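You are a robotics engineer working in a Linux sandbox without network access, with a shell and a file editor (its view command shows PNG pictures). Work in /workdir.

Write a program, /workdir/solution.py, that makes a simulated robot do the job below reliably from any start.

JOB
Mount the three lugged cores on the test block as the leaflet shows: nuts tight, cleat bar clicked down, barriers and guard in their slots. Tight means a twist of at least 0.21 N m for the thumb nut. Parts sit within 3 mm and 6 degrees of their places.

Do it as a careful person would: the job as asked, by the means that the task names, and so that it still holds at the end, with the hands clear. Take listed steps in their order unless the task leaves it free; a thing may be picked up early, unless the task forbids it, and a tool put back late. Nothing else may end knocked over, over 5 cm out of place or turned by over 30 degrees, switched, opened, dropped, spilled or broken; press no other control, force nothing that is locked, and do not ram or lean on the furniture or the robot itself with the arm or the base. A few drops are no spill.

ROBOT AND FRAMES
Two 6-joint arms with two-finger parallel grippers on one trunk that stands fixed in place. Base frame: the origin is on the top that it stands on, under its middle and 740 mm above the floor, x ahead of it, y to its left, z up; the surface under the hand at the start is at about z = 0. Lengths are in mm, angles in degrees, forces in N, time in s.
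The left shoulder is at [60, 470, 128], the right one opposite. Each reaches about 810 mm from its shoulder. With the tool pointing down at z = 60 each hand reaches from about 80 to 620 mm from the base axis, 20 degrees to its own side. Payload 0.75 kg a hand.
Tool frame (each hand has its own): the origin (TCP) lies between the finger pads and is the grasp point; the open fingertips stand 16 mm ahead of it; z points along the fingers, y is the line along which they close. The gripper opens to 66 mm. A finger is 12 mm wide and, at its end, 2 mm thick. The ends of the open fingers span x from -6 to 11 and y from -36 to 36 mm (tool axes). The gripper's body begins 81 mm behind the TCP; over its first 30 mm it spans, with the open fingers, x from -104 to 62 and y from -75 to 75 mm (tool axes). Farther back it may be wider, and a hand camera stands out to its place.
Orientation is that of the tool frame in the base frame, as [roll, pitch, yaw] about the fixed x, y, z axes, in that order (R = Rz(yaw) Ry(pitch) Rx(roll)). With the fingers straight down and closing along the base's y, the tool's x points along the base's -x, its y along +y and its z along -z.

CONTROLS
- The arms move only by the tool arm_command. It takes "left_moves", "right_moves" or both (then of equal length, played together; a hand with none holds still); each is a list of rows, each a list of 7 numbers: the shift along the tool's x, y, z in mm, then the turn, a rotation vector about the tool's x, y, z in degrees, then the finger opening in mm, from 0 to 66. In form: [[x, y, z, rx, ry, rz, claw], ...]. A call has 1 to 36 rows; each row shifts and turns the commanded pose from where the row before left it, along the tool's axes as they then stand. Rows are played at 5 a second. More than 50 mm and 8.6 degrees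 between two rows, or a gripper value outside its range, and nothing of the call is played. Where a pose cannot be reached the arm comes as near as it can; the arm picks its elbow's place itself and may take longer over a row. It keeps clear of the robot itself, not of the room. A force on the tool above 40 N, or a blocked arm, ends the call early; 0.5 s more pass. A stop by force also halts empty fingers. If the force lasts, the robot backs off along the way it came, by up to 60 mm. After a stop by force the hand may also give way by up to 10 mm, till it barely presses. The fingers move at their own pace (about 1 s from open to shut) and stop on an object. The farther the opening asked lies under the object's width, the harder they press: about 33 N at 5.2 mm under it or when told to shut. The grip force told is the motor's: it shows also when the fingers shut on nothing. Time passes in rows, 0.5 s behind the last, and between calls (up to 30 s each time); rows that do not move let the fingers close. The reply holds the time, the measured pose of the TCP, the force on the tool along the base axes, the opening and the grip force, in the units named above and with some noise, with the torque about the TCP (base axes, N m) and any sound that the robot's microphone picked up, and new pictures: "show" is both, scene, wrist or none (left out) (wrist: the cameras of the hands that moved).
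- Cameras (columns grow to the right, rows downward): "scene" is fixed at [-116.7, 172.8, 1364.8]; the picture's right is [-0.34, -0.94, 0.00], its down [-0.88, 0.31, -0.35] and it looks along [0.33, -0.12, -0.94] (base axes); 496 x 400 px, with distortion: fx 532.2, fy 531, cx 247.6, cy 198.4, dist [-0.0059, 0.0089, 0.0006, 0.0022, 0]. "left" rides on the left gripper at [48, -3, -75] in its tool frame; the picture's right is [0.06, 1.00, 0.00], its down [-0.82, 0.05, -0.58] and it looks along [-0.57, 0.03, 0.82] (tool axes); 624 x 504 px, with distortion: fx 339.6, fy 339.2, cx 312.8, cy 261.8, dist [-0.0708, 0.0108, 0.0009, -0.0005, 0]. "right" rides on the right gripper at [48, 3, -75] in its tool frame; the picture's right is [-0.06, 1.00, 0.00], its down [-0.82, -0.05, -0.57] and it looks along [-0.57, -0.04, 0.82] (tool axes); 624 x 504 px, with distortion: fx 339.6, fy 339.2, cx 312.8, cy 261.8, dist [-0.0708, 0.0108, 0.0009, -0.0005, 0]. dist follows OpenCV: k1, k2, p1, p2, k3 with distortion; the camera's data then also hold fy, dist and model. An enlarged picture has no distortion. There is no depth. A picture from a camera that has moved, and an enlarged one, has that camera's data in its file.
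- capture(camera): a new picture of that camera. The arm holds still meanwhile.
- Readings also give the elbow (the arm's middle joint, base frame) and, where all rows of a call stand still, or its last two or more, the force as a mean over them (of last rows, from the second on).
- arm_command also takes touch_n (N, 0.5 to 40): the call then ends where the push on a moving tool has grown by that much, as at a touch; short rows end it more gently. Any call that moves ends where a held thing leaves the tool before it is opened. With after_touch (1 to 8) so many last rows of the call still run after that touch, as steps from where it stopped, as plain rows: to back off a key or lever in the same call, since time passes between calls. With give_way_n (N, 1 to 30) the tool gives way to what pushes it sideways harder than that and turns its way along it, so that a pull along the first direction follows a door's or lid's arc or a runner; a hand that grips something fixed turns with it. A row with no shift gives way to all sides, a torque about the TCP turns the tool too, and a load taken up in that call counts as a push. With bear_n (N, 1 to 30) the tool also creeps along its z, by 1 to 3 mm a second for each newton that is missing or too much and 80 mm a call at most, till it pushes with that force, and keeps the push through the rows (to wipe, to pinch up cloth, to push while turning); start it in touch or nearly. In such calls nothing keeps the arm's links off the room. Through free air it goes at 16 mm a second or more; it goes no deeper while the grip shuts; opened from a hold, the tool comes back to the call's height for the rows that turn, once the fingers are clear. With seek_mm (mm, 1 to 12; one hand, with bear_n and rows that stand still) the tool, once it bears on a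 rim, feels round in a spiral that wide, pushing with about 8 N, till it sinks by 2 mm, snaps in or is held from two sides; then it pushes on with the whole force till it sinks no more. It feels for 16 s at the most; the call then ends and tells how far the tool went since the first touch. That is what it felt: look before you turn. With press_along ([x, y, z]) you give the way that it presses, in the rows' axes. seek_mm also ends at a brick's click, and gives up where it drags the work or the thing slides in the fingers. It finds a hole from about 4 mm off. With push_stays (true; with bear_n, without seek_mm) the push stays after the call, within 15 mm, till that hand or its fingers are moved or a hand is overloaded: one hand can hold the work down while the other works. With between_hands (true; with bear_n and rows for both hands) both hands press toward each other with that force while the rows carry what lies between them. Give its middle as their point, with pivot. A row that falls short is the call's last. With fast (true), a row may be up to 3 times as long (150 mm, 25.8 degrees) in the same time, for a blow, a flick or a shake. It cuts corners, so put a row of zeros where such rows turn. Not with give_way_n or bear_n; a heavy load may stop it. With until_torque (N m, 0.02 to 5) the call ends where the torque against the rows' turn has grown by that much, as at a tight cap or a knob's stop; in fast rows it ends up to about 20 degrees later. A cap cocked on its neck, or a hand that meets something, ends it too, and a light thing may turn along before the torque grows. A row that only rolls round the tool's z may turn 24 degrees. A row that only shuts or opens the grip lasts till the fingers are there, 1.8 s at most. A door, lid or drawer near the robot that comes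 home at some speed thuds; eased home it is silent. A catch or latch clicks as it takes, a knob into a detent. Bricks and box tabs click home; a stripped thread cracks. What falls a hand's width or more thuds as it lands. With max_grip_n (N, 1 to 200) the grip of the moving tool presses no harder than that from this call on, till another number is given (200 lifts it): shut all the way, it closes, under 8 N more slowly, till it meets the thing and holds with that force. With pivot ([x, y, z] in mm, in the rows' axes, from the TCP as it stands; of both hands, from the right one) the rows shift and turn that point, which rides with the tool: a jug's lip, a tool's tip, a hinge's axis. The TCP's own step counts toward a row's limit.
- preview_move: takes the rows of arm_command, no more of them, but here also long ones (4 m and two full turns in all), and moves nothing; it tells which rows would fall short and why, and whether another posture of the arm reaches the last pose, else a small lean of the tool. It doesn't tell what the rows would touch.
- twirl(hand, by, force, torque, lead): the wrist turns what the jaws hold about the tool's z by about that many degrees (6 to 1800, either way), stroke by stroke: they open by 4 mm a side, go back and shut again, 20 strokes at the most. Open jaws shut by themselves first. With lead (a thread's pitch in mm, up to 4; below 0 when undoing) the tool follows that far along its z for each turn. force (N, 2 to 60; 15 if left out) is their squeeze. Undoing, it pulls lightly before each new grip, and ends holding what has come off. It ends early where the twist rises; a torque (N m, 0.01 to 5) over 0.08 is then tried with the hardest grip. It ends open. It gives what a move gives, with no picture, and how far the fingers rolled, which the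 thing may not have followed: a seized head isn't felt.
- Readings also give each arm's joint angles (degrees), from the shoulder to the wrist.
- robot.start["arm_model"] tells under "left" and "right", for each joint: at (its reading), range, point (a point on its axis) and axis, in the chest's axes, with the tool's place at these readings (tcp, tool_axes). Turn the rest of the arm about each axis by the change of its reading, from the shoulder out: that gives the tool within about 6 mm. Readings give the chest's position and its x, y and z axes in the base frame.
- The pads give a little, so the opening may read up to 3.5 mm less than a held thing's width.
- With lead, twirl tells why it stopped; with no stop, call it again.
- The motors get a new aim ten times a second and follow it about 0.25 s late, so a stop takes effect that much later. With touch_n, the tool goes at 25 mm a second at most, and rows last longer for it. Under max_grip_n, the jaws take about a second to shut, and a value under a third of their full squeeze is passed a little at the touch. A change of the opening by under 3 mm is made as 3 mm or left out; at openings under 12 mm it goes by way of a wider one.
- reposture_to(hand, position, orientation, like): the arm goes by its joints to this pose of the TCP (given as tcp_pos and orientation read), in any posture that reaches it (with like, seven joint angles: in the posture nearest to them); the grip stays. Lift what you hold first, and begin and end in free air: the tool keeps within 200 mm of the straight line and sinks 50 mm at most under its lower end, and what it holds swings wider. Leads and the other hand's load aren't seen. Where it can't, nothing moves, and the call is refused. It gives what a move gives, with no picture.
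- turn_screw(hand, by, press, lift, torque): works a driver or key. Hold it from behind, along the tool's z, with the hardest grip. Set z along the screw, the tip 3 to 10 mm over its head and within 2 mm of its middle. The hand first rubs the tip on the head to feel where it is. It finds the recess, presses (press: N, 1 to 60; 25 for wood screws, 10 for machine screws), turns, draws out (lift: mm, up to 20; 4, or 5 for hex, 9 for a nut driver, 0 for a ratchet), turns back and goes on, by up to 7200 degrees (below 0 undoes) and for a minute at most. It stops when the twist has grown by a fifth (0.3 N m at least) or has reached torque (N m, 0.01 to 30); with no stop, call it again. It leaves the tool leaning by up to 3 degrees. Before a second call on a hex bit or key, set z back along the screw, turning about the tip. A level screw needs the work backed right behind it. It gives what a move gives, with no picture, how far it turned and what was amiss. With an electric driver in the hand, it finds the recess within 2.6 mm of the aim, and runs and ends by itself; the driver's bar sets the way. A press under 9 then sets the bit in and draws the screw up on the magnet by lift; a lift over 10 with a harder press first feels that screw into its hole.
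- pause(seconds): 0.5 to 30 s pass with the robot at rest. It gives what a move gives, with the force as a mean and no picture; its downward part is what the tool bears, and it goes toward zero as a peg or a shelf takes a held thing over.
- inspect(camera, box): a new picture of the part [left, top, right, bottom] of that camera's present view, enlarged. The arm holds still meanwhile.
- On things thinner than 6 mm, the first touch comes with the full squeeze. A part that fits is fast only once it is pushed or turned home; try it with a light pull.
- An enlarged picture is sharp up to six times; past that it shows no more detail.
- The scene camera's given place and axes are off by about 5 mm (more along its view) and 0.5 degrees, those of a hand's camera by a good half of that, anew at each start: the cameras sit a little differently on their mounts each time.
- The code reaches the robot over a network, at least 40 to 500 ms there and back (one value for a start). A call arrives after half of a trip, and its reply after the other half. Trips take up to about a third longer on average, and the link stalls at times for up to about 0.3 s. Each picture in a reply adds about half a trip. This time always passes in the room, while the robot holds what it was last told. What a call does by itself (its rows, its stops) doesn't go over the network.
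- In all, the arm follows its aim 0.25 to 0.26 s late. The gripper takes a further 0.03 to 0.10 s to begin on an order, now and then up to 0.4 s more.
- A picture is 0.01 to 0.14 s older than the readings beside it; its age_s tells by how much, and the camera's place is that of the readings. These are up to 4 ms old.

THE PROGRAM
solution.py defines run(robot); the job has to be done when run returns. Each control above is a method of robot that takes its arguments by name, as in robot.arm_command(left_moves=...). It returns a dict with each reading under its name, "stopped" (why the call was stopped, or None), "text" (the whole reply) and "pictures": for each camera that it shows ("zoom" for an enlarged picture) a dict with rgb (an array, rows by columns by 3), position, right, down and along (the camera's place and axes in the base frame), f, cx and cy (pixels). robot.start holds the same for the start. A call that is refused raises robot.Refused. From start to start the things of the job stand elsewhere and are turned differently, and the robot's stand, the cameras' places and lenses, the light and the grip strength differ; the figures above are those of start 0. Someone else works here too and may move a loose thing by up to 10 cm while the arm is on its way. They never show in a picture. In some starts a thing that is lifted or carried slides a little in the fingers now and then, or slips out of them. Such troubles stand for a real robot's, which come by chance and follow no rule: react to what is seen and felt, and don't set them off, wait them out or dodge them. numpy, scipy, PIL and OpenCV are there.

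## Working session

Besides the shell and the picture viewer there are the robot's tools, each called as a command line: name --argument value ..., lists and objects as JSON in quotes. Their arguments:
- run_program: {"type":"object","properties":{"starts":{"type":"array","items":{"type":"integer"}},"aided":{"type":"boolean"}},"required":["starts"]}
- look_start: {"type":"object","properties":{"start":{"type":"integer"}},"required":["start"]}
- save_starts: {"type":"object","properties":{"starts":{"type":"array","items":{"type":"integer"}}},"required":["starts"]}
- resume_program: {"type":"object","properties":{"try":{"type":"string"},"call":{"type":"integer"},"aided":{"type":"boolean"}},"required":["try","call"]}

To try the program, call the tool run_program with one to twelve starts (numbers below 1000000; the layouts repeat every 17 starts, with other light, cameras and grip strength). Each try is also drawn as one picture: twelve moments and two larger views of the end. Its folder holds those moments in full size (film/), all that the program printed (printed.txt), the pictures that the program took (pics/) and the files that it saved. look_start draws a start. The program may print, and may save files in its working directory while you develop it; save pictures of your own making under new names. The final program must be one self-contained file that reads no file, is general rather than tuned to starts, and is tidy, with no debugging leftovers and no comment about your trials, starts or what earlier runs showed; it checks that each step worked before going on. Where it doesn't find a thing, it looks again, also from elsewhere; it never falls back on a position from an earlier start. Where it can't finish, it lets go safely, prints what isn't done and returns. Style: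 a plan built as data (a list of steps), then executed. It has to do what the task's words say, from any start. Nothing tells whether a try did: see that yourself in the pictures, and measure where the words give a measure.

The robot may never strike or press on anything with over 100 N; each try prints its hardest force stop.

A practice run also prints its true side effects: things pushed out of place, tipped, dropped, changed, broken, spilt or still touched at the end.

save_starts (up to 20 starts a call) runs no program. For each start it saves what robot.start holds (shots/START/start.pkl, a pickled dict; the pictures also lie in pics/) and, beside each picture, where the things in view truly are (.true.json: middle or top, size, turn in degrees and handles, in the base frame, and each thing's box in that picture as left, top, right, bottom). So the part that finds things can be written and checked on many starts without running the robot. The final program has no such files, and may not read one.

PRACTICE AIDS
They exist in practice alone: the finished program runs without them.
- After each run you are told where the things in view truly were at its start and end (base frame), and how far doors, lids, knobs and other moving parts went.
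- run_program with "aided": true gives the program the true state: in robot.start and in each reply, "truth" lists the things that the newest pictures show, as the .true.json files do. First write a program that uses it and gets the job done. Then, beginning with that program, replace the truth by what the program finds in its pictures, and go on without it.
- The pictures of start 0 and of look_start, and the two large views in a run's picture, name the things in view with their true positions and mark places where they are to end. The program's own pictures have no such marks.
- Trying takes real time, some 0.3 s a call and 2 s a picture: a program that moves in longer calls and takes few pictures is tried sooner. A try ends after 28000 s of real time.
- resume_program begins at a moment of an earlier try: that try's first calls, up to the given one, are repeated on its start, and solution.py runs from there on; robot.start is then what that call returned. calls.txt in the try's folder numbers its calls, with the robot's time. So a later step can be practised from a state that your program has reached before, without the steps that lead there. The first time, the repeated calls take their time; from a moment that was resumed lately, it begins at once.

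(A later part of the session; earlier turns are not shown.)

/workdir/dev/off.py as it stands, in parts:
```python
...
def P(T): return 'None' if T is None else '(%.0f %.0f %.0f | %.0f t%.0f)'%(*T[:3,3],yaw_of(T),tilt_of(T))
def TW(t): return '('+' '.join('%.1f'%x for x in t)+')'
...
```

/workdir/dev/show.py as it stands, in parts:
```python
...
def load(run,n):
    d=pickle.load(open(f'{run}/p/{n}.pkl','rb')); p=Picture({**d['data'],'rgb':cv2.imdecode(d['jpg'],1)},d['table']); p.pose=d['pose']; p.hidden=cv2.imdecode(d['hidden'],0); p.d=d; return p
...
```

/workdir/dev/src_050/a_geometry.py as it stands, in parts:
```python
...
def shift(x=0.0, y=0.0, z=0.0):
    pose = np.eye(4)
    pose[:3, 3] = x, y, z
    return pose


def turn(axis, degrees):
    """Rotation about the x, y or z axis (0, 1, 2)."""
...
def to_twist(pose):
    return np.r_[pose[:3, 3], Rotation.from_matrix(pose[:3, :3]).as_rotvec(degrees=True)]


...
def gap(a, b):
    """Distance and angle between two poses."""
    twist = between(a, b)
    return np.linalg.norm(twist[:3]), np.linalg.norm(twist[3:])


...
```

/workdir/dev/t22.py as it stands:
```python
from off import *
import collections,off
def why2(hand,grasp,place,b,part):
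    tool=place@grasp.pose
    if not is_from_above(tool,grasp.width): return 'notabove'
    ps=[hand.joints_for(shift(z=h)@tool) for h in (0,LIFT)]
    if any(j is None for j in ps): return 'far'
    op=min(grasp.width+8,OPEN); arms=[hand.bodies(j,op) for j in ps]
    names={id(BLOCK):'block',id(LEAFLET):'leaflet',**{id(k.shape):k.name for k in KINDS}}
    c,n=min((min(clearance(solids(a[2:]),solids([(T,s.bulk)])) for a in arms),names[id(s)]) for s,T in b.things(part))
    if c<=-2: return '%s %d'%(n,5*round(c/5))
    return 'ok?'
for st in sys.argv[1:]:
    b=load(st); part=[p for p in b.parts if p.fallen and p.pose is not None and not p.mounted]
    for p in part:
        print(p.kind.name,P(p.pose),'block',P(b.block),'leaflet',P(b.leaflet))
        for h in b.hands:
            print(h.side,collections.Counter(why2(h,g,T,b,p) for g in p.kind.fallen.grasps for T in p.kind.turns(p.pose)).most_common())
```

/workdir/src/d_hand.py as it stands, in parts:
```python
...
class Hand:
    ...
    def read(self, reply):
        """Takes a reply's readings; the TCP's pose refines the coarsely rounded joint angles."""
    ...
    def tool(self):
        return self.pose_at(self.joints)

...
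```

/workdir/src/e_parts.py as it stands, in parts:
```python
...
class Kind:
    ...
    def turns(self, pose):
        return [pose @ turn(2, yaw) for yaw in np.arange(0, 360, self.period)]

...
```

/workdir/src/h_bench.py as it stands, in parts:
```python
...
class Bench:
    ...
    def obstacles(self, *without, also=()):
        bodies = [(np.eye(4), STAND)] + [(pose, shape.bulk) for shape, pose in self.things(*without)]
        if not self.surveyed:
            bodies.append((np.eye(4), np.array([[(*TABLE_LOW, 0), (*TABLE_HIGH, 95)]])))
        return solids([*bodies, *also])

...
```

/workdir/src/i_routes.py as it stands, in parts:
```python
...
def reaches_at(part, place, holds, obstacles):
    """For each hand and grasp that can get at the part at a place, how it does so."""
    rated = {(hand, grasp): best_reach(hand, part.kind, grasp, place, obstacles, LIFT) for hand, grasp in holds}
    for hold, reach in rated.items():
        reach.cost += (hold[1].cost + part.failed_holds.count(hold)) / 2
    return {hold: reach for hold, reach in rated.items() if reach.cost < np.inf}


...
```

```bash
cd /workdir/dev && cat > t23.py <<'EOF'
exec(open('t22.py').read().split('for st in')[0])
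b=load('062_start2024/state_3.pkl'); p=min([p for p in b.parts if p.kind is NUT],key=lambda p:gap(p.pose,shift(466,115))[0])
p.pose=shift(509.1,113.5,18.9)@turn(2,145.6)@turn(0,175.8); p.fallen=True
print(P(b.block),P(b.leaflet))
for h in b.hands:
    print(h.side,collections.Counter(why2(h,g,T,b,p) for g in p.kind.fallen.grasps for T in p.kind.turns(p.pose)).most_common())
obs=b.obstacles(p); picks=reaches_at(p,p.pose,list(itertools.product(b.hands,p.kind.fallen.grasps)),obs)
for (h,g),r in sorted(picks.items(),key=lambda i:i[1].cost)[:12]: print(h.side,g.width,'%.1f'%r.cost,TW(to_twist(g.pose)),TW(r.tool[:3,2]),r.opening)
EOF
python3 t23.py; python3 show.py 062_2024 245 247 249 n=3 z=.8; cat ../src/a_geometry.py | sed -n 85,170p
```

```text
(273 49 0 | -90 t0) (615 108 0 | -89 t0)
left [('notabove', 8834), ('far', 2500), ('leaflet -20', 908), ('leaflet -15', 708), ('leaflet -10', 570), ('leaflet -25', 312), ('leaflet -5', 216), ('leaflet -35', 170), ('leaflet -30', 154), ('leaflet -40', 96), ('leaflet -45', 74), ('leaflet -50', 58), ('leaflet -60', 12), ('block -10', 12), ('leaflet -55', 6), ('ok?', 4), ('leaflet -70', 2), ('leaflet -65', 2), ('leaflet 0', 2)]
right [('notabove', 8834), ('far', 5720), ('leaflet -20', 26), ('leaflet -15', 26), ('leaflet -25', 18), ('leaflet -10', 12), ('leaflet -30', 4)]
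left 18 9.0 (-10.7 0.0 -9.1 0.0 15.0 0.0) (0.3 0.1 -1.0) 40
left 18 9.0 (10.7 -0.0 -9.1 -23.5 0.0 178.5) (0.3 0.1 -1.0) 40
left 18 11.4 (-7.3 0.0 -11.5 0.0 -0.0 0.0) (0.0 0.1 -1.0) 26
left 18 11.4 (7.3 -0.0 -11.5 0.0 -0.0 180.0) (0.0 0.1 -1.0) 26

def between(a, b):
    """Shift and turn from pose a to pose b, along a's axes."""
    return to_twist(inverse(a) @ b)


def gap(a, b):
    """Distance and angle between two poses."""
    twist = between(a, b)
    return np.linalg.norm(twist[:3]), np.linalg.norm(twist[3:])


def yaw_of(pose):
    return np.degrees(np.arctan2(pose[1, 0] - pose[0, 1], pose[0, 0] + pose[1, 1]))


def tilt_of(pose):
    return np.degrees(np.arccos(np.clip(pose[2, 2], -1, 1)))


def wrap(degrees, period=360.0):
    return (degrees + period / 2) % period - period / 2


def sureness(mm, degrees):
    """Information matrix of a pose that is known to within so many mm and degrees."""
    return np.diag(1 / np.r_[np.broadcast_to(mm, 3), np.broadcast_to(degrees, 3)] ** 2)


# ----------------------------------------------------------------------------------- kinematics

UPPER_ARM = np.array([59.55, 0.0, 300.0])
FOREARM = 300.0
HAND_LENGTH = 199.8
JOINT_RANGE = np.array([[-76.3, -70, 22, -120, 8, -172], [63, 67, 165, 120, 123, 172]])


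def arm_frames(shoulder, joints):
    """Frames at the shoulder (two), elbow, wrist (two) and TCP; joint i turns frame i."""
    waist = shift(*shoulder) @ turn(2, joints[0])
    upper = waist @ turn(1, joints[1])
    elbow = upper @ shift(*UPPER_ARM) @ turn(1, joints[2])
    roll = elbow @ shift(z=FOREARM) @ turn(2, joints[3])
    wrist = roll @ turn(1, joints[4])
    return waist, upper, elbow, roll, wrist, wrist @ turn(2, joints[5]) @ shift(z=HAND_LENGTH)


def arm_jacobian(frames, point):
    """Shift of a point of the tool, and the tool's turn, for one degree of each joint."""
    axes = np.array([frame[:3, k] for frame, k in zip(frames, (2, 1, 1, 2, 1, 2))])
    levers = point - np.array([frame[:3, 3] for frame in frames])
    return np.c_[np.cross(axes, levers) * np.pi / 180, axes].T


def wrist_jacobian(joints):
    """Shift of the wrist for one degree of each of the three big joints."""
    frames = arm_frames(NONE, joints)
    return arm_jacobian(frames, frames[4][:3, 3])[:3, :3]


def arm_loads(joints):
    """The torque, in N m, that the arm's own weight puts on each joint."""
    frames, loads = arm_frames(NONE, joints), np.zeros(6)
    for link, kg, middle in ((1, 0.8, UPPER_ARM / 2), (2, 0.65, FOREARM / 2 * Z), (4, 1.0, 82 * Z)):
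        rise = arm_jacobian(frames, apply(frames[link], middle))[2, :link + 1] * 0.18 / np.pi
        loads[:link + 1] -= 9.8 * kg * rise
    return loads


def arm_joints(shoulder, pose):
    """Joint angles, elbow up, that bring the TCP to the pose; None if it is too far away."""
    wrist = pose[:3, 3] - HAND_LENGTH * pose[:3, 2] - shoulder
    upper, bend = np.linalg.norm(UPPER_ARM), np.arctan2(UPPER_ARM[0], UPPER_ARM[2])
    cosine = (wrist @ wrist - upper ** 2 - FOREARM ** 2) / (2 * upper * FOREARM)
    if abs(cosine) > 1:
        return None
    elbow = np.arccos(cosine)
    lean = (np.arctan2(np.hypot(*wrist[:2]), wrist[2])
            - np.arctan2(FOREARM * np.sin(elbow), upper + FOREARM * cosine))
    arm = np.degrees([np.arctan2(wrist[1], wrist[0]), lean - bend, elbow + bend])
    rest = (turn(2, arm[0]) @ turn(1, arm[1] + arm[2])).T @ pose
    return np.r_[arm, np.degrees([np.arctan2(rest[1, 2], rest[0, 2]),
                                  np.arccos(np.clip(rest[2, 2], -1, 1)),
                                  np.arctan2(rest[2, 1], -rest[2, 0])])]
```

```bash
cd /workdir; wc -l src/*.py; cat solution.py | head -5
```

```text
   170 src/a_geometry.py
   430 src/b_vision.py
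   207 src/c_shapes.py
   251 src/d_hand.py
   179 src/e_parts.py
   144 src/f_ways.py
    38 src/g_calibration.py
   360 src/h_bench.py
   155 src/i_routes.py
   236 src/j_handling.py
    95 src/j_tighten.py
   139 src/k_job.py
  2404 total
exec(open('/workdir/dev/harness.py').read())
```

View /workdir/v/a.png

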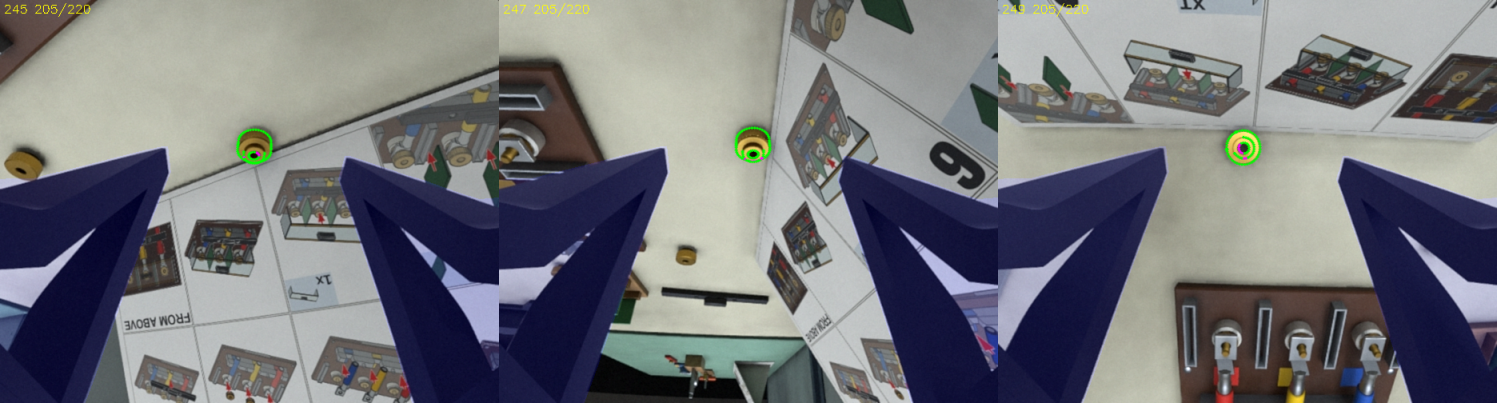

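```bash
cd /workdir; cat src/i_routes.py src/f_ways.py
```

```text
# --------------------------------------------------------------------------------------- routes

RELAY_COST = 1.6


@dataclass
class Leg:
    """One carry of a part by one hand."""
    hand: Hand
    grasp: Grasp
    pick: Reach
    drop: Reach
    last: bool = True

    @property
    def cost(self):
        return self.pick.cost + self.drop.cost


def resting(part):
    """The pose of a part; if it was measured as about flat on the table, put exactly so."""
    flat = abs(part.pose[2, 3]) < 4 and not part.fallen
    return level(*part.pose[:2, 3], 0, yaw_of(part.pose)) if flat else part.pose


def reaches_at(part, place, holds, obstacles):
    """For each hand and grasp that can get at the part at a place, how it does so."""
    rated = {(hand, grasp): best_reach(hand, part.kind, grasp, place, obstacles, LIFT) for hand, grasp in holds}
    for hold, reach in rated.items():
        reach.cost += (hold[1].cost + part.failed_holds.count(hold)) / 2
    return {hold: reach for hold, reach in rated.items() if reach.cost < np.inf}


def least_cost(reaches):
    return min((reach.cost for reach in reaches.values()), default=np.inf)


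def likeliest(reaches, count=5):
    """The best few holds of each hand."""
    ranked = sorted(reaches, key=lambda hold: reaches[hold].cost)
    return [hold for i, hold in enumerate(ranked) if sum(other[0] is hold[0] for other in ranked[:i]) < count]


def cheapest(picks, drops):
    return min((Leg(*hold, picks[hold], drops[hold]) for hold in picks if hold in drops),
               key=lambda leg: leg.cost, default=None)


def and_above(pose, boxes):
    """A body, and the space that it passes through when it is lifted."""
    return [(shift(z=z) @ pose, boxes) for z in (0, 35, 70)]


def free_places(bench, part, obstacles, rest=np.eye(4)):
    """Costs and places for putting a part down for a while: a barrier on edge in a slot, all else on the table."""
    if part.kind is BARRIER and abs(rest[2, 0]) < 0.5:
        yaws = (0, 180) if rest[2, 2] < 0.5 else (0,)
        return [(0, slot @ turn(2, yaw) @ rest) for slot in bench.block_slots() for yaw in yaws
                if not bench.is_taken(slot, part if part.fallen else None, BARRIER)]
    bulk, places = part.kind.shape.outer_box, []
    yaws = np.arange(0, part.kind.period if rest[2, 2] > 0.99 else 360, 30)
    for x, y, yaw in grid(np.arange(130, 470, 40), np.arange(-520, 521, 40), yaws):
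        place = level(x, y, 0, yaw) @ rest
        if np.all(abs(apply(place, corners_of(bulk))[..., :2]) < (485, 560)):
            room = clearance(solids(and_above(place, bulk)), obstacles, 90)
            if room > 12:
                crowded = ramp(room, 25 + 0.6 * bulk[..., 2].max() + 30 * part.fallen, 12)
                places.append((gap(place, part.pose)[0] / 1000 + 1.5 * crowded, place))
    return sorted(places, key=lambda item: item[0])


def holds_at(part, spots, holds, obstacles):
    """The holds that will do at one of a few slots, or somewhere on the open table."""
    if len(spots) < 20:
        return {hold for _, spot in spots for hold in reaches_at(part, spot, holds, obstacles)}
    places = part.kind.turns(spots[0][1])
    return {(hand, grasp) for hand, grasp in holds
            if any(is_from_above(place @ grasp.pose, grasp.width + 8) for place in places)}


def righting_leg(bench, part, keep_clear, as_it_fell):
    """The carry that leaves a fallen part most nearly upright, at a place where it can be turned on.

    One that fell close to other things is first taken out by the surest hold.
    """
    obstacles, taken = bench.obstacles(part), bench.obstacles(part, also=[(bench.block, WORK_ROOM), *keep_clear])
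    holds, better = list(itertools.product(bench.hands, part.kind.fallen.grasps)), []
    picks = reaches_at(part, part.pose, holds, obstacles)
    for reach in picks.values():
        reach.cost += 3 * (1 + reach.tool[2, 2])
    if as_it_fell and clearance(solids([(part.pose, part.kind.shape.outer_box)]), obstacles) < 12:
        picks = {hold: reach for hold, reach in picks.items() if reach.cost < least_cost(picks) + 0.8}
    for rest in part.kind.fallen.rests if picks else ():
        spots = free_places(bench, part, taken, shift(z=2 * (0.1 < abs(rest[2, 2]) < 0.99)) @ rest)
        usable, legs = holds_at(part, spots, holds, obstacles), []
        firsts = likeliest({hold: picks[hold] for hold in picks if hold in usable}, 12)
        onward = next((usable & earlier for earlier in better if usable & earlier), ())
        for cost, spot in spots[:900] if firsts else ():
            leg = cheapest(picks, reaches_at(part, spot, firsts, obstacles))
            if leg and onward:
                cost += least_cost(reaches_at(part, spot, onward, obstacles))
            if leg and cost < np.inf:
                legs.append((cost + leg.cost, leg))
            if len(legs) == 25:
                break
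        if legs:
            return replace(min(legs, key=lambda item: item[0])[1], last=False)
        better.append(usable)
    raise Trouble(f"neither hand can get at the fallen {part.kind.name}", patience=2)


def next_leg(bench, part, place, keep_clear):
    """The first carry on the best route to a place, or with no place given, to any free one."""
    obstacles, holds = bench.obstacles(part), list(itertools.product(bench.hands, part.kind.grasps))
    taken = bench.obstacles(part, also=[(bench.block, WORK_ROOM), *keep_clear])
    picks = reaches_at(part, resting(part), holds, obstacles)
    drops = {} if place is None else reaches_at(part, place, [h for h in holds if h[1].cost < ROUGH], obstacles)
    best = cheapest(picks, drops)
    least, firsts, seconds = best.cost if best else np.inf, likeliest(picks), likeliest(drops)
    bound = sum(min((reach.cost + grasp.cost / 2 for (_, grasp), reach in reaches.items()), default=np.inf)
                for reaches in ([picks] if place is None else [picks, drops]))
    if least <= bound + RELAY_COST + 0.3:
        firsts = []
    for rest, spot in free_places(bench, part, taken) if firsts else ():
        rest += RELAY_COST
        if least <= bound + rest + 0.3:
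            break
        if place is not None:
            second = cheapest(reaches_at(part, spot, seconds, obstacles), drops)
            rest += second.cost if second else np.inf
        first = cheapest(picks, reaches_at(part, spot, firsts, obstacles)) if rest < least else None
        if first and first.cost + rest < least:
            best, least, first.last = first, first.cost + rest, place is None
    if best is None:
        raise Trouble(f"neither hand can bring the {part.kind.name} there", patience=2)
    return best


def in_the_way_of(bench, part):
    """A loose part that overhangs this one, or lies too close for the fingers to get at it well, if there is any."""
    grasps, worth = (part.kind.fallen.grasps, 10) if part.fallen else (part.kind.grasps, RELAY_COST - 0.8)
    holds = list(itertools.product(bench.hands, grasps))

    def cost(*without):
        return least_cost(reaches_at(part, resting(part), holds, bench.obstacles(part, *without)))

    near = [other for other in bench.movable() if other is not part and gap(other.pose, part.pose)[0] < 230]
    lifted = solids(and_above(part.pose, part.kind.shape.boxes)[1:])
    for other in near:
        if clearance(lifted, solids([(other.pose, other.kind.shape.boxes)])) < 0:
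            return other
    costs = {None: cost()}
    if costs[None] > worth:
        costs.update({other: cost(other) + worth for other in near})
    return min(costs, key=costs.get)
# ---------------------------------------------------------------------------------- finding ways

def solids(bodies):
    """Middles, axes and half sizes of all boxes of some bodies, each given as a pose and its boxes."""
    bodies = [(pose, boxes) for pose, boxes in bodies if len(boxes)]
    return (np.vstack([apply(pose, boxes.mean(1)) for pose, boxes in bodies]),
            np.concatenate([np.broadcast_to(pose[:3, :3], (len(boxes), 3, 3)) for pose, boxes in bodies]),
            np.vstack([(boxes[:, 1] - boxes[:, 0]) / 2 for _, boxes in bodies]))


def clearance(first, second, enough=60.0):
    """The least distance between two sets of boxes, or a little less; below zero where they overlap."""
    (middles, axes, halves), (other_middles, other_axes, other_halves) = first, second
    apart = other_middles - middles[:, None]
    sizes = np.linalg.norm(halves, axis=1)[:, None] + np.linalg.norm(other_halves, axis=1)
    i, j = np.nonzero(np.linalg.norm(apart, axis=2) < sizes + enough)
    cosines = abs(axes[i].transpose(0, 2, 1) @ other_axes[j])
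    apart, halves, other_halves = apart[i, j, None], halves[i], other_halves[j]
    gaps = np.stack([abs(apart @ axes[i])[:, 0] - halves - (cosines @ other_halves[..., None])[..., 0],
                     abs(apart @ other_axes[j])[:, 0] - other_halves - (halves[:, None] @ cosines)[:, 0]])
    return (np.linalg.norm(np.maximum(gaps, 0), axis=2) + np.minimum(gaps.max(2), 0)).max(0).min(initial=enough)


@cache
def gripper_corners(opening):
    fingers = [finger_corners(opening, side) for side in (-1, 1)]
    return np.vstack([*fingers, *corners_of(gripper_boxes(opening)[:4] + [[-3], [3]])])


def height_over_table(tool, opening):
    """How far the gripper's lowest corner is above the table."""
    return apply(tool, gripper_corners(round(opening)))[:, 2].min()


def is_from_above(tool, opening):
    """Whether the fingers point down steeply enough, and at most graze the table."""
    return tool[2, 2] < -0.55 and height_over_table(tool, opening) > -1.2


def room_at_base(hand, joints):
    """How far the gripper is from the space that the robot keeps free round the arm's own base."""
    corners = apply(hand.pose_at(joints - hand.offsets), corners_of(gripper_boxes(OPEN)))
    x, y, z = (corners - hand.shoulder * (1, 1, 0)).T
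    return np.hypot(np.maximum(np.hypot(x, y) - 80, 0), np.maximum(z - 70, 0)).min() - 27


def room_at(hand, joints, obstacles):
    """The clearance of the forearm, the gripper and what it holds, the table included."""
    bodies = hand.bodies(joints, hand.width)[2:]
    tool = bodies[-1][0]
    lowest = height_over_table(tool, hand.width)
    if hand.held:
        part, hold = hand.held
        bodies.append((tool @ hold, part.kind.shape.bulk))
        lowest = min(lowest, apply(tool @ hold, corners_of(part.kind.shape.bulk))[..., 2].min())
    return min(clearance(solids(bodies), obstacles), lowest, room_at_base(hand, joints) + 12)


def drawn_in(hand, joints, height, radius):
    """The same posture of the hand, raised to a height and drawn toward the shoulder as needed."""
    pose = hand.pose_at(joints)
    pose[2, 3] = max(pose[2, 3], height)
    outward = turn(2, joints[0])[:3, 0]
    first = max((pose[:3, 3] - hand.shoulder) @ outward - radius, 0)
    for back in np.arange(first, first + 300, 20):
        found = hand.joints_for(shift(*-back * outward) @ pose)
        if found is not None:
            return found
    return joints


def find_way(hand, goal, obstacles):
    """Joint angles along the shortest clear way to a posture, spaced closely where room is tight."""
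    levers, start, ways = np.array([9, 9, 7, 4, 4, 2.2]), hand.joints, []
    for height, radius in itertools.product((0, 110, 150, 190, 240, 300), (900, 450, 350, 270)):
        stops = [start, drawn_in(hand, start, height, radius), drawn_in(hand, goal, height, radius), goal]
        legs = [np.linspace(a, b, int(np.max(abs(b - a) * levers) / 9) + 2)[1:] for a, b in itertools.pairwise(stops)
                if not np.allclose(a, b)]
        ways.append(np.vstack(legs or [goal]))
    ends, best = [room_at(hand, joints, obstacles) for joints in (start, goal)], (-np.inf, None, None)
    for way in sorted(ways, key=len):
        steps = np.arange(len(way))
        need = np.minimum(np.minimum(ends[0] + 1.5 * steps, ends[1] + 1.5 * steps[::-1]) - 1, 28)
        rooms = []
        for joints, wanted in zip(way, need):
            rooms.append(room_at(hand, joints, obstacles))
            if rooms[-1] - wanted <= best[0]:
                break
        else:
            best = (np.min(rooms - need), way, np.array(rooms))
            if best[0] >= 0:
                break
    _, way, rooms = best
    if rooms.min() < min(*ends, 4) - 2:
        raise Trouble(f"the {hand.side} arm has no clear way")
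    speeds = np.minimum(np.clip(rooms / 14, 1, 4), 1 + np.minimum(np.arange(len(way)), np.arange(len(way))[::-1]) / 3)
    times = np.cumsum(1 / speeds)
    ticks = np.linspace(0, times[-1], int(times[-1]) + 1)[1:]
    return np.array([np.interp(ticks, times, angles) for angles in way.T]).T


@dataclass
class Reach:
    """A hand at a part's place: the part's pose, the tool's, and the opening that has room there."""
    cost: float
    place: np.ndarray = None
    tool: np.ndarray = None
    opening: float = OPEN


def rate_reach(hand, grasp, place, obstacles, lift):
    """How well a hand can come straight down to hold a part at a place, and go up again."""
    tool = place @ grasp.pose
    if not is_from_above(tool, grasp.width):
        return Reach(np.inf)
    postures = [hand.joints_for(shift(z=height) @ tool) for height in (0, lift)]
    if any(joints is None for joints in postures):
        return Reach(np.inf)
    at_base = min(room_at_base(hand, joints) for joints in postures)
    if at_base < -13:
        return Reach(np.inf)
    leeways = [min(hand.leeway(joints), (170 - abs(joints[5])) / 3) for joints in postures]
    strain = (2 * ramp(min(leeways), 7, 0) ** 2 + 2.5 * ramp(postures[0][2], 75, 25) ** 2 + abs(postures[0][5]) / 900
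              + 4 * abs(tool[2, 1]) + 11 * ramp(at_base, 8, -13) ** 2)
    options = []
    for spare, cost in ((22, 0), (14, 0.15), (8, 0.5)):
        opening = min(grasp.width + spare, OPEN)
        arms = [hand.bodies(joints, opening) for joints in postures]
        room = min(min(clearance(solids(arm[2:]), obstacles), clearance(solids(arm[4:]), solids(arm[:2])) - 22)
                   for arm in arms)
        if room > -2 and is_from_above(tool, opening):
            cost += (2 * ramp(room, 14, 0) ** 2 + 6 * ramp(room, 0, -2)
                     + 2 * ramp(height_over_table(tool, opening), 1, -1.2))
            options.append(Reach(strain + cost, place, tool, opening))
        if room > 14 and options:
            break
    return min(options, key=lambda reach: reach.cost, default=Reach(np.inf))


def best_reach(hand, kind, grasp, place, obstacles, lift):
    return min((rate_reach(hand, grasp, turned, obstacles, lift) for turned in kind.turns(place)),
               key=lambda reach: reach.cost)
```

```bash
cd /workdir; cat src/e_parts.py src/c_shapes.py
```

```text
# ---------------------------------------------------------------------------------------- parts

ROUGH = 5.0


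@dataclass(eq=False)
class Grasp:
    """The tool's pose in a part's frame, the part's width there, and how awkward that hold is.

    One that costs ROUGH or more will do to move a part about, but not to fit it.
    """
    pose: np.ndarray
    width: float
    cost: float


def grasps_at(point, yaw, width, pitches, cost=0.0, rolls=(0,), depth=5.0, ahead=3.0):
    """Holds that pinch a point so deep inside the fingertips, with the tool leaning in various ways."""
    return [Grasp(level(*point, yaw) @ DOWN @ turn(0, roll) @ turn(1, pitch)
                  @ shift(-ahead, 0, depth - abs(roll) / 6 - FINGER_TIP),
                  width, cost + abs(pitch) / 25 + ROUGH * bool(roll))
            for pitch in sorted({sign * pitch for pitch in pitches for sign in (-1, 1)}) for roll in rolls]


@dataclass
class Pinch:
    """Holds for a fallen part: the fingers close along a frame's y axis and come from any side."""
    frame: np.ndarray
    width: float
    cost: float = 0.0
    depth: float = 5.0
    aheads: tuple = (3.0,)
    pitches: tuple = tuple(np.arange(0, 360, 7.5))

    def grasps(self):
        return [Grasp(self.frame @ turn(2, yaw) @ DOWN @ turn(1, pitch) @ shift(-ahead, 0, self.depth - FINGER_TIP),
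                      self.width, self.cost) for yaw, pitch, ahead in grid((0, 180), self.pitches, self.aheads)]


@dataclass
class Fallen:
    """What it takes to set a part upright again: its edges as seen from any side, the holds that it
    offers, and the turns in which it may be let go on the way, the upright one first."""
    shape: Shape
    pinches: list
    turns: list

    @cached_property
    def grasps(self):
        body = solids([(np.eye(4), self.shape.boxes)])
        return [grasp for pinch in self.pinches for grasp in pinch.grasps()
                if clearance(solids([(grasp.pose, gripper_boxes(round(grasp.width) + 2))]), body) > 0]

    @cached_property
    def rests(self):
        """The part on the table in each of those turns, above the origin."""
        middle = self.shape.outer_box[0].mean(0)
        poses = [turned @ shift(*-middle) for turned in self.turns]
        return [shift(z=-self.shape.heights(pose)[0]) @ pose for pose in poses]


@dataclass(eq=False)
class Kind:
    """A sort of part.

    period: it looks the same after this turn. least_score, least_share: of a colour match that is
    worth a closer look, and of its edges that this has to meet. entry: how far above its place it
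    meets the block. lead: its point that has to go in first. yaw_play: how exactly it has to be
    turned for that. clear: how far above a grasp the fingertips are clear of it. lookalikes: poses
    relative to it that a picture may be taken for.
    """
    name: str
    shape: Shape
    grasps: list
    fallen: Fallen
    period: float
    least_score: float
    least_share: float
    count: int = 1
    entry: float = 0.0
    lead: tuple = (0, 0, 0)
    yaw_play: float = 1.0
    clear: float = 16.0
    lookalikes: list = field(default_factory=list)

    @property
    def middle(self):
        return self.shape.outer_box[0].mean(0)

    @property
    def yaws(self):
        return np.arange(0, self.period, 6 if self.period > 90 else 90)

    def edges_at(self, pose):
        return self.shape if tilt_of(pose) < 15 else self.fallen.shape

    def accepts(self, fit):
        return fit.share > self.least_share and fit.met > 25

    def turns(self, pose):
        return [pose @ turn(2, yaw) for yaw in np.arange(0, 360, self.period)]

    def nearest_turn(self, pose, like):
        """The same placing of the part, described by the frame that is nearest to another."""
        yaw = yaw_of(inverse(pose) @ like)
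        return pose @ turn(2, yaw if self is NUT else yaw - wrap(yaw, self.period))


@dataclass(eq=False)
class Part:
    """One part: its pose if that is known, and the name of the step that has mounted it, if one has."""
    kind: Kind
    pose: np.ndarray = None
    mounted: str = ""
    doubtful: bool = False
    fallen: bool = False
    last_seen: np.ndarray = None
    failed_holds: list = field(default_factory=list)


LEANS = (0, 8, 14, 20, 27, 34, 40, 46, 52)
ALONG_X, ALONG_Z, TIP_CORNERS = turn(2, 90), turn(0, 90), (0.4, 3.8, 7.3)
CORE_GRASPS = [grasp for y, yaw, cost in ((-2, 90, 0), (-2, -90, 2.5), (-32, 90, ROUGH), (-32, -90, ROUGH))
               for grasp in grasps_at((0, y, 9), yaw, 18, LEANS, cost, rolls=(0, -12, 12))]
CORE_PINCHES = [Pinch(shift(0, y, 9) @ turn(1, roll) @ ALONG_X, 14 if y > 10 else 18, abs(y + 10) / 20, 2.5,
                      pitches=(0, -18, 18, -36, 36)) for y, roll in grid((-2, -32, -66, 31), np.arange(0, 360, 10))]
LUG_PINCHES = [Pinch(shift(0, LUG_HOLE, 2) @ ALONG_X, 21, 5, 3), Pinch(shift(0, LUG_HOLE, 2) @ ALONG_Z, 4, 5, 3)]
CORE_LOOKALIKES = [about((0, -32.25, 9), turn(2, yaw) @ turn(1, roll))
                   for yaw, roll in grid((0, 180), range(0, 360, 30))]
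CORE_TURNS = [turn(1, roll) for roll in (0, 35, -35, 100, -100, 130, -130, 180)]
NUT_GRASPS = [replace(grasp, cost=grasp.cost + ramp(grasp.pose[0, 2], 0.4, 0.8))
              for grasp in grasps_at((0, 0, 12), 0, 29, (*LEANS, 24, 30), ahead=1)]
CORES = {paint: Kind(f"{paint} core", core_shape(paint), CORE_GRASPS,
                     Fallen(fallen_core_shape(paint), CORE_PINCHES + LUG_PINCHES, CORE_TURNS),
                     360, 0.55, 0.75, entry=18, lead=(0, 40, 0), yaw_play=0.6, lookalikes=CORE_LOOKALIKES)
         for paint in PHASES}
NUT = Kind("thumb nut", nut_shape(), NUT_GRASPS,
           Fallen(nut_shape(),
                  [Pinch(shift(z=12), 29, depth=4), Pinch(shift(z=9.5), 29, 0.3, 3),
                   Pinch(shift(z=2.5), 18, 4, 2, TIP_CORNERS), Pinch(shift(z=9) @ ALONG_Z, 18, 1.5, 2, pitches=(0,))],
                  [turn(0, roll) for roll in (0, 90, 180)]),
           6, 0.55, 0.75, count=3, entry=3, yaw_play=5, lookalikes=[about((0, 0, 12), turn(0, 180))])
BAR = Kind("cleat bar", bar_shape(),
           grasps_at((0, 0, 20), 0, 16, LEANS, depth=4) + grasps_at((0, 0, 20), 90, 44, LEANS, 2, depth=4),
           Fallen(fallen_bar_shape(),
                  [Pinch(shift(z=18.5) @ ALONG_X, 44, depth=4), Pinch(shift(z=20), 16, depth=4),
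                   Pinch(shift(z=12) @ ALONG_Z, 24, 0.5, 3), Pinch(shift(z=5.5), 22, 0.5, 3),
                   Pinch(shift(60, 0, 5.5) @ ALONG_Z, 11, 2, 3), Pinch(shift(60, 0, 5.5), 22, 2, 3)],
                  [turn(0, roll) for roll in (0, 45, 90, 140, 180)]),
           180, 0.6, 0.68, entry=12, yaw_play=0.6, clear=13,
           lookalikes=[about((0, 0, 5.5), turn(0, roll)) for roll in range(45, 360, 45)])
BARRIER = Kind("barrier", barrier_shape(), grasps_at((0, 0, 42), 90, 4, LEANS, depth=9),
               Fallen(fallen_barrier_shape(),
                      [Pinch(shift(z=30) @ ALONG_X, 4, depth=-12),
                       *(Pinch(shift(0, y, 30) @ ALONG_Z, 60, 1 + abs(y) / 20, 0.7, TIP_CORNERS)
                         for y in (0, -24, 24))],
                      [np.eye(4), turn(0, 90), turn(1, 90)]),
               180, 0.3, 0.55, count=2, entry=14, clear=30, lookalikes=[about((0, 0, 30), turn(0, 90))])
GUARD = Kind("guard", guard_shape(), grasps_at((0, 0, 82), 0, 16, LEANS) + grasps_at((0, 0, 82), 90, 50, LEANS, 2),
             Fallen(fallen_guard_shape(),
                    [Pinch(shift(z=83) @ ALONG_X, 50), Pinch(shift(z=83), 16),
                     Pinch(shift(OUTER_SLOT, 0, 33) @ ALONG_X, 4, 3, -10)],
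                    [turn(0, roll) for roll in (0, 90, 140, 180)]),
             180, 0.55, 0.75, entry=14, yaw_play=0.3, clear=20)
HOLDER = Kind("holder", holder_shape(), [], None, 180, 0.4, 0.65)
KINDS = (GUARD, HOLDER, BARRIER, BAR, *CORES.values(), NUT)
BLOCK, LEAFLET, STOCKED_HOLDER = block_shape(), leaflet_shape(), stocked_holder_shape()
BLOCK_PAINTS = np.array([box for x in PHASES.values()
                         for box in ([(x - 15, -37, 12), (x + 15, -7, 13)],
                                     [(x - 13, STUD_Y - 13, 27), (x + 13, STUD_Y + 13, 33)])])

WORK_ROOM = np.array([[(-135, -100, 0), (135, 100, 120)]], float)
TABLE_LOW, TABLE_HIGH = (-80, -680), (680, 680)
STAND = np.array([[(-45, -45, 0), (45, 45, 80)], [(-175, -55, 640), (-55, 55, 770)]]
                 + [[(-38 - 0.3 * z, -22, z + 80), (22 - 0.3 * z, 22, z + 140)] for z in range(0, 560, 60)]
                 + [box for y in (-470, 470) for box in ([(-45, y - 105, 0), (165, y + 105, 25)],
                                                         [(-150, y - 55, 0), (130, y + 55, 75)])], float)


# --------------------------------------------------------------------------------------- things

STEP_TO = {"red": (2, -1, -1), "yellow": (1, 0.8, -1.8), "blue": (-1, -0.4, 1.4),
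           "brass": (1, 0.2, -1.55), "green": (-1, 1, 0), "wood": (0.4, -1, -0.6)}
PHASES = {"red": -75.0, "yellow": 0.0, "blue": 75.0}
STUD_Y, SEAT_Z = 45.0, 32.0
SADDLE_Y, SADDLE_TOP, PIN_X = -60.0, 50.0, 37.5
INNER_SLOT, OUTER_SLOT, SLOT_FLOOR, SLOT_TOP = 37.5, 112.5, 12.0, 26.0
LUG_HOLE, LUG_THICKNESS, HOLDER_SLOT = 63.0, 4.0, 30.0


def block_shape():
    """The test block: x along the row of studs, y toward the studs, z up from the table."""
    shape = Shape(1)
    shape.rectangle((0, 0, 9.7), (130, 94.95), (24, 18), DARK)
    shape.fill((-130, -95, 0), (130, 95, 9))
    for (paint, x), step in zip(PHASES.items(), ((120, 15, 17), (130, 120, 0), (-20, 20, 92))):
        shape.rectangle((x, -22, 12.55), (14.15, 14.15), (7, 7), step)
        shape.ring((x, STUD_Y, 31.7), 11.8, 24, (1, 0.5, -1.5))
        shape.ring((x, STUD_Y, 45.5), 2.85, 10, BRIGHT)
        shape.fill((x - 3.5, STUD_Y - 3.5, 0), (x + 3.5, STUD_Y + 3.5, 44))
        shape.fill((x - 11, STUD_Y - 11, 0), (x + 11, STUD_Y + 11, 29))
        shape.paint(paint, 0.12, (x - 7, x + 7), (-28, -16), 12)
        shape.paint("yellow", 0.05, (x - 6, x + 6), (STUD_Y,), SEAT_Z)
    for side in (-1, 1):
        for x in (side * INNER_SLOT, side * OUTER_SLOT):
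            shape.rectangle((x, STUD_Y, SLOT_TOP), (6.3, 39.2), (2, 14), BRIGHT)
            shape.rectangle((x, STUD_Y, SLOT_TOP), (4.1, 37.15), (2, 14), DARK)
            shape.fill((x - 6, STUD_Y - 39, 0), (x + 6, STUD_Y + 39, SLOT_TOP - 1))
        shape.ring((side * PIN_X, SADDLE_Y, 61.2), 2.5, 12, BRIGHT)
        shape.fill((side * PIN_X - 3, SADDLE_Y - 3, 0), (side * PIN_X + 3, SADDLE_Y + 3, 60))
        for x, half, count in ((side * 37.5, 25.4, 12), (side * 94.9, 7.8, 4)):
            shape.rectangle((x, SADDLE_Y, 50.35), (half, 9.1), (count, 4), BRIGHT)
            shape.fill((x - half, SADDLE_Y - 9, 0), (x + half, SADDLE_Y + 9, SADDLE_TOP - 1))
    shape.paint("dark", 0.3, (-120, -50, 50, 120), (-88, -25, -3), 12)
    shape.paint("dark", 0.19, (-95, -56, -19, 19, 56, 95), (88,), 12)
    shape.paint("dark", -0.25, (-141, 141), (-70, 0, 70), 12)
    shape.paint("dark", -0.25, (-100, 0, 100), (-106, 106), 12)
    return shape


def core_shape(paint):
    """A core: y toward the lug, z up from its underside."""
    shape, step = Shape(2.5), STEP_TO[paint]
    shape.tube((0, -75, 9), (0, 10.5, 9), 8.85, 24, step)
    shape.ring((0, -75, 9), 8.3, 24, step, -Y, (0, 90), outline=True)
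    shape.ring((0, 10.5, 9), 8.3, 24, step, Y, (0, 90), outline=True)
    shape.ring((0, 10.5, 9), 8.3, 24, step, Y, (0, 90))
    shape.rectangle((0, 60.2, 3.5), (10.6, 14.3), (6, 8), EITHER)
    shape.ring((0, LUG_HOLE, 3.5), 5.0, 16, DARK)
    shape.fill((-6, -74, 3), (6, 40, 15))
    shape.fill((-10, 46, 0), (10, 74, 2.5))
    shape.paint(paint, 0.85, (-3, 3), np.linspace(-69, 5, 5), 12)
    shape.paint(paint, -0.6, (-15, 15), (-65, -32, 0), 12)
    shape.paint(paint, -0.6, (0,), (-83, -90, 19, 28), 12)
    shape.paint("white", 0.15, (-7, 7), (51, 70), 4)
    return shape


def nut_shape():
    """A thumb nut: z up from its hub to its knurled head."""
    shape, step = Shape(1), STEP_TO["brass"]
    shape.ring((0, 0, 18), 13.2, 40, step, Z, (0, 45), outline=True)
    shape.ring((0, 0, 16.8), 14.4, 40, step, Z, (45, 90), outline=True)
    shape.ring((0, 0, 6.4), 14.4, 40, step, -Z, (0, 90), outline=True)
    shape.tube((0, 0, 6.4), (0, 0, 16.8), 14.4, 5, step)
    shape.ring((0, 0, 17.8), 4.9, 16, DARK)
    shape.ring((0, 0, 0), 8.6, 30, EITHER, -Z, (0, 90), outline=True)
    shape.tube((0, 0, 0.5), (0, 0, 6), 8.9, 2, EITHER)
    shape.ring((0, 0, 0.5), 4.4, 16, DARK, -Z)
    for x, y in ((0.7, 0.7), (0.92, 0.38), (0.38, 0.92)):
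        for radius, low, high in ((14.2, 6.6, 17), (8.4, 0.8, 7)):
            shape.fill((-x * radius, -y * radius, low), (x * radius, y * radius, high))
    for angle in np.radians(np.arange(0, 360, 45)):
        shape.paint("yellow", 1 / 8, (10 * np.cos(angle),), (10 * np.sin(angle),), 16)
        shape.paint("yellow", -2 / 8, (23 * np.cos(angle),), (23 * np.sin(angle),), 12)
    return shape


def bar_shape():
    """The cleat bar: x along it."""
    shape = Shape(1)
    shape.slab((-104.7, -11, 0.5), (104.7, 11, 11), (40, 4, 0), DARK)
    shape.rectangle((0, 0, 24), (20, 6), (10, 3), BRIGHT)
    shape.fill((-21, -7, 5), (21, 7, 22))
    for side in (-1, 1):
        shape.ring((side * PIN_X, 0, 11), 5.5, 16, DARK)
        shape.line((-104, side * 11, 11), (104, side * 11, 11), 40, side * Y, BRIGHT, (Z, side * Y))
    shape.paint("black", 1, np.linspace(-98, 98, 8), (-5, 5), 8)
    shape.paint("black", -0.8, np.linspace(-90, 90, 5), (-20, 20), 8)
    shape.paint("black", -0.5, (-114, 114), (0,), 8)
    return shape


def barrier_shape():
    """A barrier: x across it, z up from its foot."""
    shape = Shape(0.5)
    shape.slab((-1.9, -34.8, 0), (1.9, 34.8, 59.8), (1, 16, 14), STEP_TO["green"], 0.4)
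    shape.rectangle((0, 0, 60), (1.35, 34.4), (0, 8), BRIGHT)
    for z in (58, 45, 30):
        shape.paint("green", 1 / 3, (0,), np.linspace(-30, 30, 5), z)
    return shape


def guard_shape():
    """The guard: x from leg to leg, z up from its feet."""
    shape = Shape(2)
    shape.slab((-25, -8, 70), (25, 8, 94), (16, 10, 8), DARK, 3)
    for side in (-1, 1):
        shape.rectangle((0, side * 31, 70.2), (112, 3), (20, 0), STEP_TO["yellow"])
        shape.fill((side * OUTER_SLOT - 2, -35, 0), (side * OUTER_SLOT + 2, 35, 66))
    shape.fill((-114, -35, 66), (114, 35, 68))
    shape.paint("yellow", 0.7, np.linspace(-106, 106, 6), (-31, 31), 70)
    shape.paint("yellow", -0.5, np.linspace(-90, 90, 3), (-43, -19, 19, 43), 70)
    shape.paint("yellow", -0.2, (-120, 120), (-31, 31), 70)
    shape.paint("black", 0.3, (-18, 0, 18), (-3, 3), 85)
    shape.paint("black", -0.2, (-42, 42), (0,), 85)
    return shape


def fallen_core_shape(paint):
    shape = core_shape(paint)
    shape.rectangle((0, 60.2, 0.3), (10.6, 14.3), (6, 8), EITHER, -Z)
    shape.ring((0, LUG_HOLE, 0.3), 5.0, 16, DARK, -Z)
    return shape


def fallen_bar_shape():
    shape = bar_shape()
    shape.slab((-22, -8, 11), (22, 8, 24), (10, 3, 3), DARK, 2)
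    for side in (-1, 1):
        shape.ring((side * PIN_X, 0, 0.5), 5.5, 16, EITHER, -Z)
    return shape


def fallen_barrier_shape():
    shape = Shape(0.5)
    shape.slab((-1.9, -34.8, 0.2), (1.9, 34.8, 59.8), (0, 16, 14), STEP_TO["green"], 0.4)
    for z in (5, 30, 55):
        shape.paint("green", 1 / 3, (0,), (-29, 0, 29), z)
    return shape


def fallen_guard_shape():
    shape = guard_shape()
    shape.slab((-114.5, -35, 66), (114.5, 35, 70), (24, 0, 0), EITHER, 0.3)
    for side in (-1, 1):
        shape.slab((side * OUTER_SLOT - 2, -35, 0), (side * OUTER_SLOT + 2, 35, 66), (0, 10, 10), EITHER, 0.3)
    return shape


def holder_shape():
    """The barriers' holder: its slots lie across x."""
    shape = Shape(1)
    shape.slab((-60, -45, 0), (60, 45, 12), (24, 18, 0), STEP_TO["wood"], 0.5)
    for x in (-HOLDER_SLOT, HOLDER_SLOT):
        shape.rectangle((x, 0, SLOT_TOP), (4.1, 37.15), (2, 10), DARK)
        shape.fill((x - 6, -39, 0), (x + 6, 39, SLOT_TOP - 1))
    for paint, inside, around in (("wood", 0.3, -0.45), ("wood or green", 0.6, -0.25)):
        shape.paint(paint, inside, (-52, -8, 8, 52), (-37, -12, 12, 37), 12)
        shape.paint(paint, around, (-69, 69), (-30, 0, 30), 12)
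        shape.paint(paint, around, (-45, 0, 45), (-54, 54), 12)
    shape.paint("green", 0.2, (-HOLDER_SLOT, HOLDER_SLOT), (-28, -10, 10, 28), 66)
    return shape


def stocked_holder_shape():
    shape, barrier = holder_shape(), barrier_shape()
    for x in (-HOLDER_SLOT, HOLDER_SLOT):
        shape.include(barrier, (x, 0, SLOT_FLOOR))
    return shape


def leaflet_shape():
    """The leaflet on its stand: x along it, its face looking toward -y."""
    shape = Shape(6)
    for share in (0.02, 0.2, 0.47, 0.8, 0.97):
        y, z = -86 + 150 * share, round(265 * share)
        shape.paint("white", 0.2, np.linspace(-204, 204, 9), (y,), z)
        shape.paint("white", -0.15, (-222, 222), (y,), z)
    shape.paint("white", -0.4, np.linspace(-180, 180, 5), (-98,), 0)
    shape.paint("white", -0.2, np.linspace(-180, 180, 5), (72,), 278)
    for z in range(0, 265, 19):
        shape.fill((-210, -96 + 150 * z / 265, z), (210, 96, z + 19))
    return shape


FINGER_TIP = 16.0


def finger_corners(opening, side):
    """Along a finger's outline in its camera: the outer edge, the tip and the inner edge."""
    corners = np.array([(14.4, 16.15, -14), (8.8, 1.65, 16), (8.8, 0, 16), (-1.1, 0, 16), (-20.85, 5.4, -39)])
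    return (corners + (0, opening / 2, 0)) * (1, side, 1)


def fingers_shape(opening):
    shape = Shape()
    for side in (-1, 1):
        outer, back, front, rear, inner = finger_corners(opening, side)
        shape.line(outer, back, 16, X, DARK, (-Z, -Z))
        shape.line(back, front, 2, X, DARK, (-Z, -Z))
        shape.line(front, rear, 8, -side * Y, DARK, (-Z, -Z))
        shape.line(rear, inner, 24, -side * Y, DARK, (X, X))
    return shape
```

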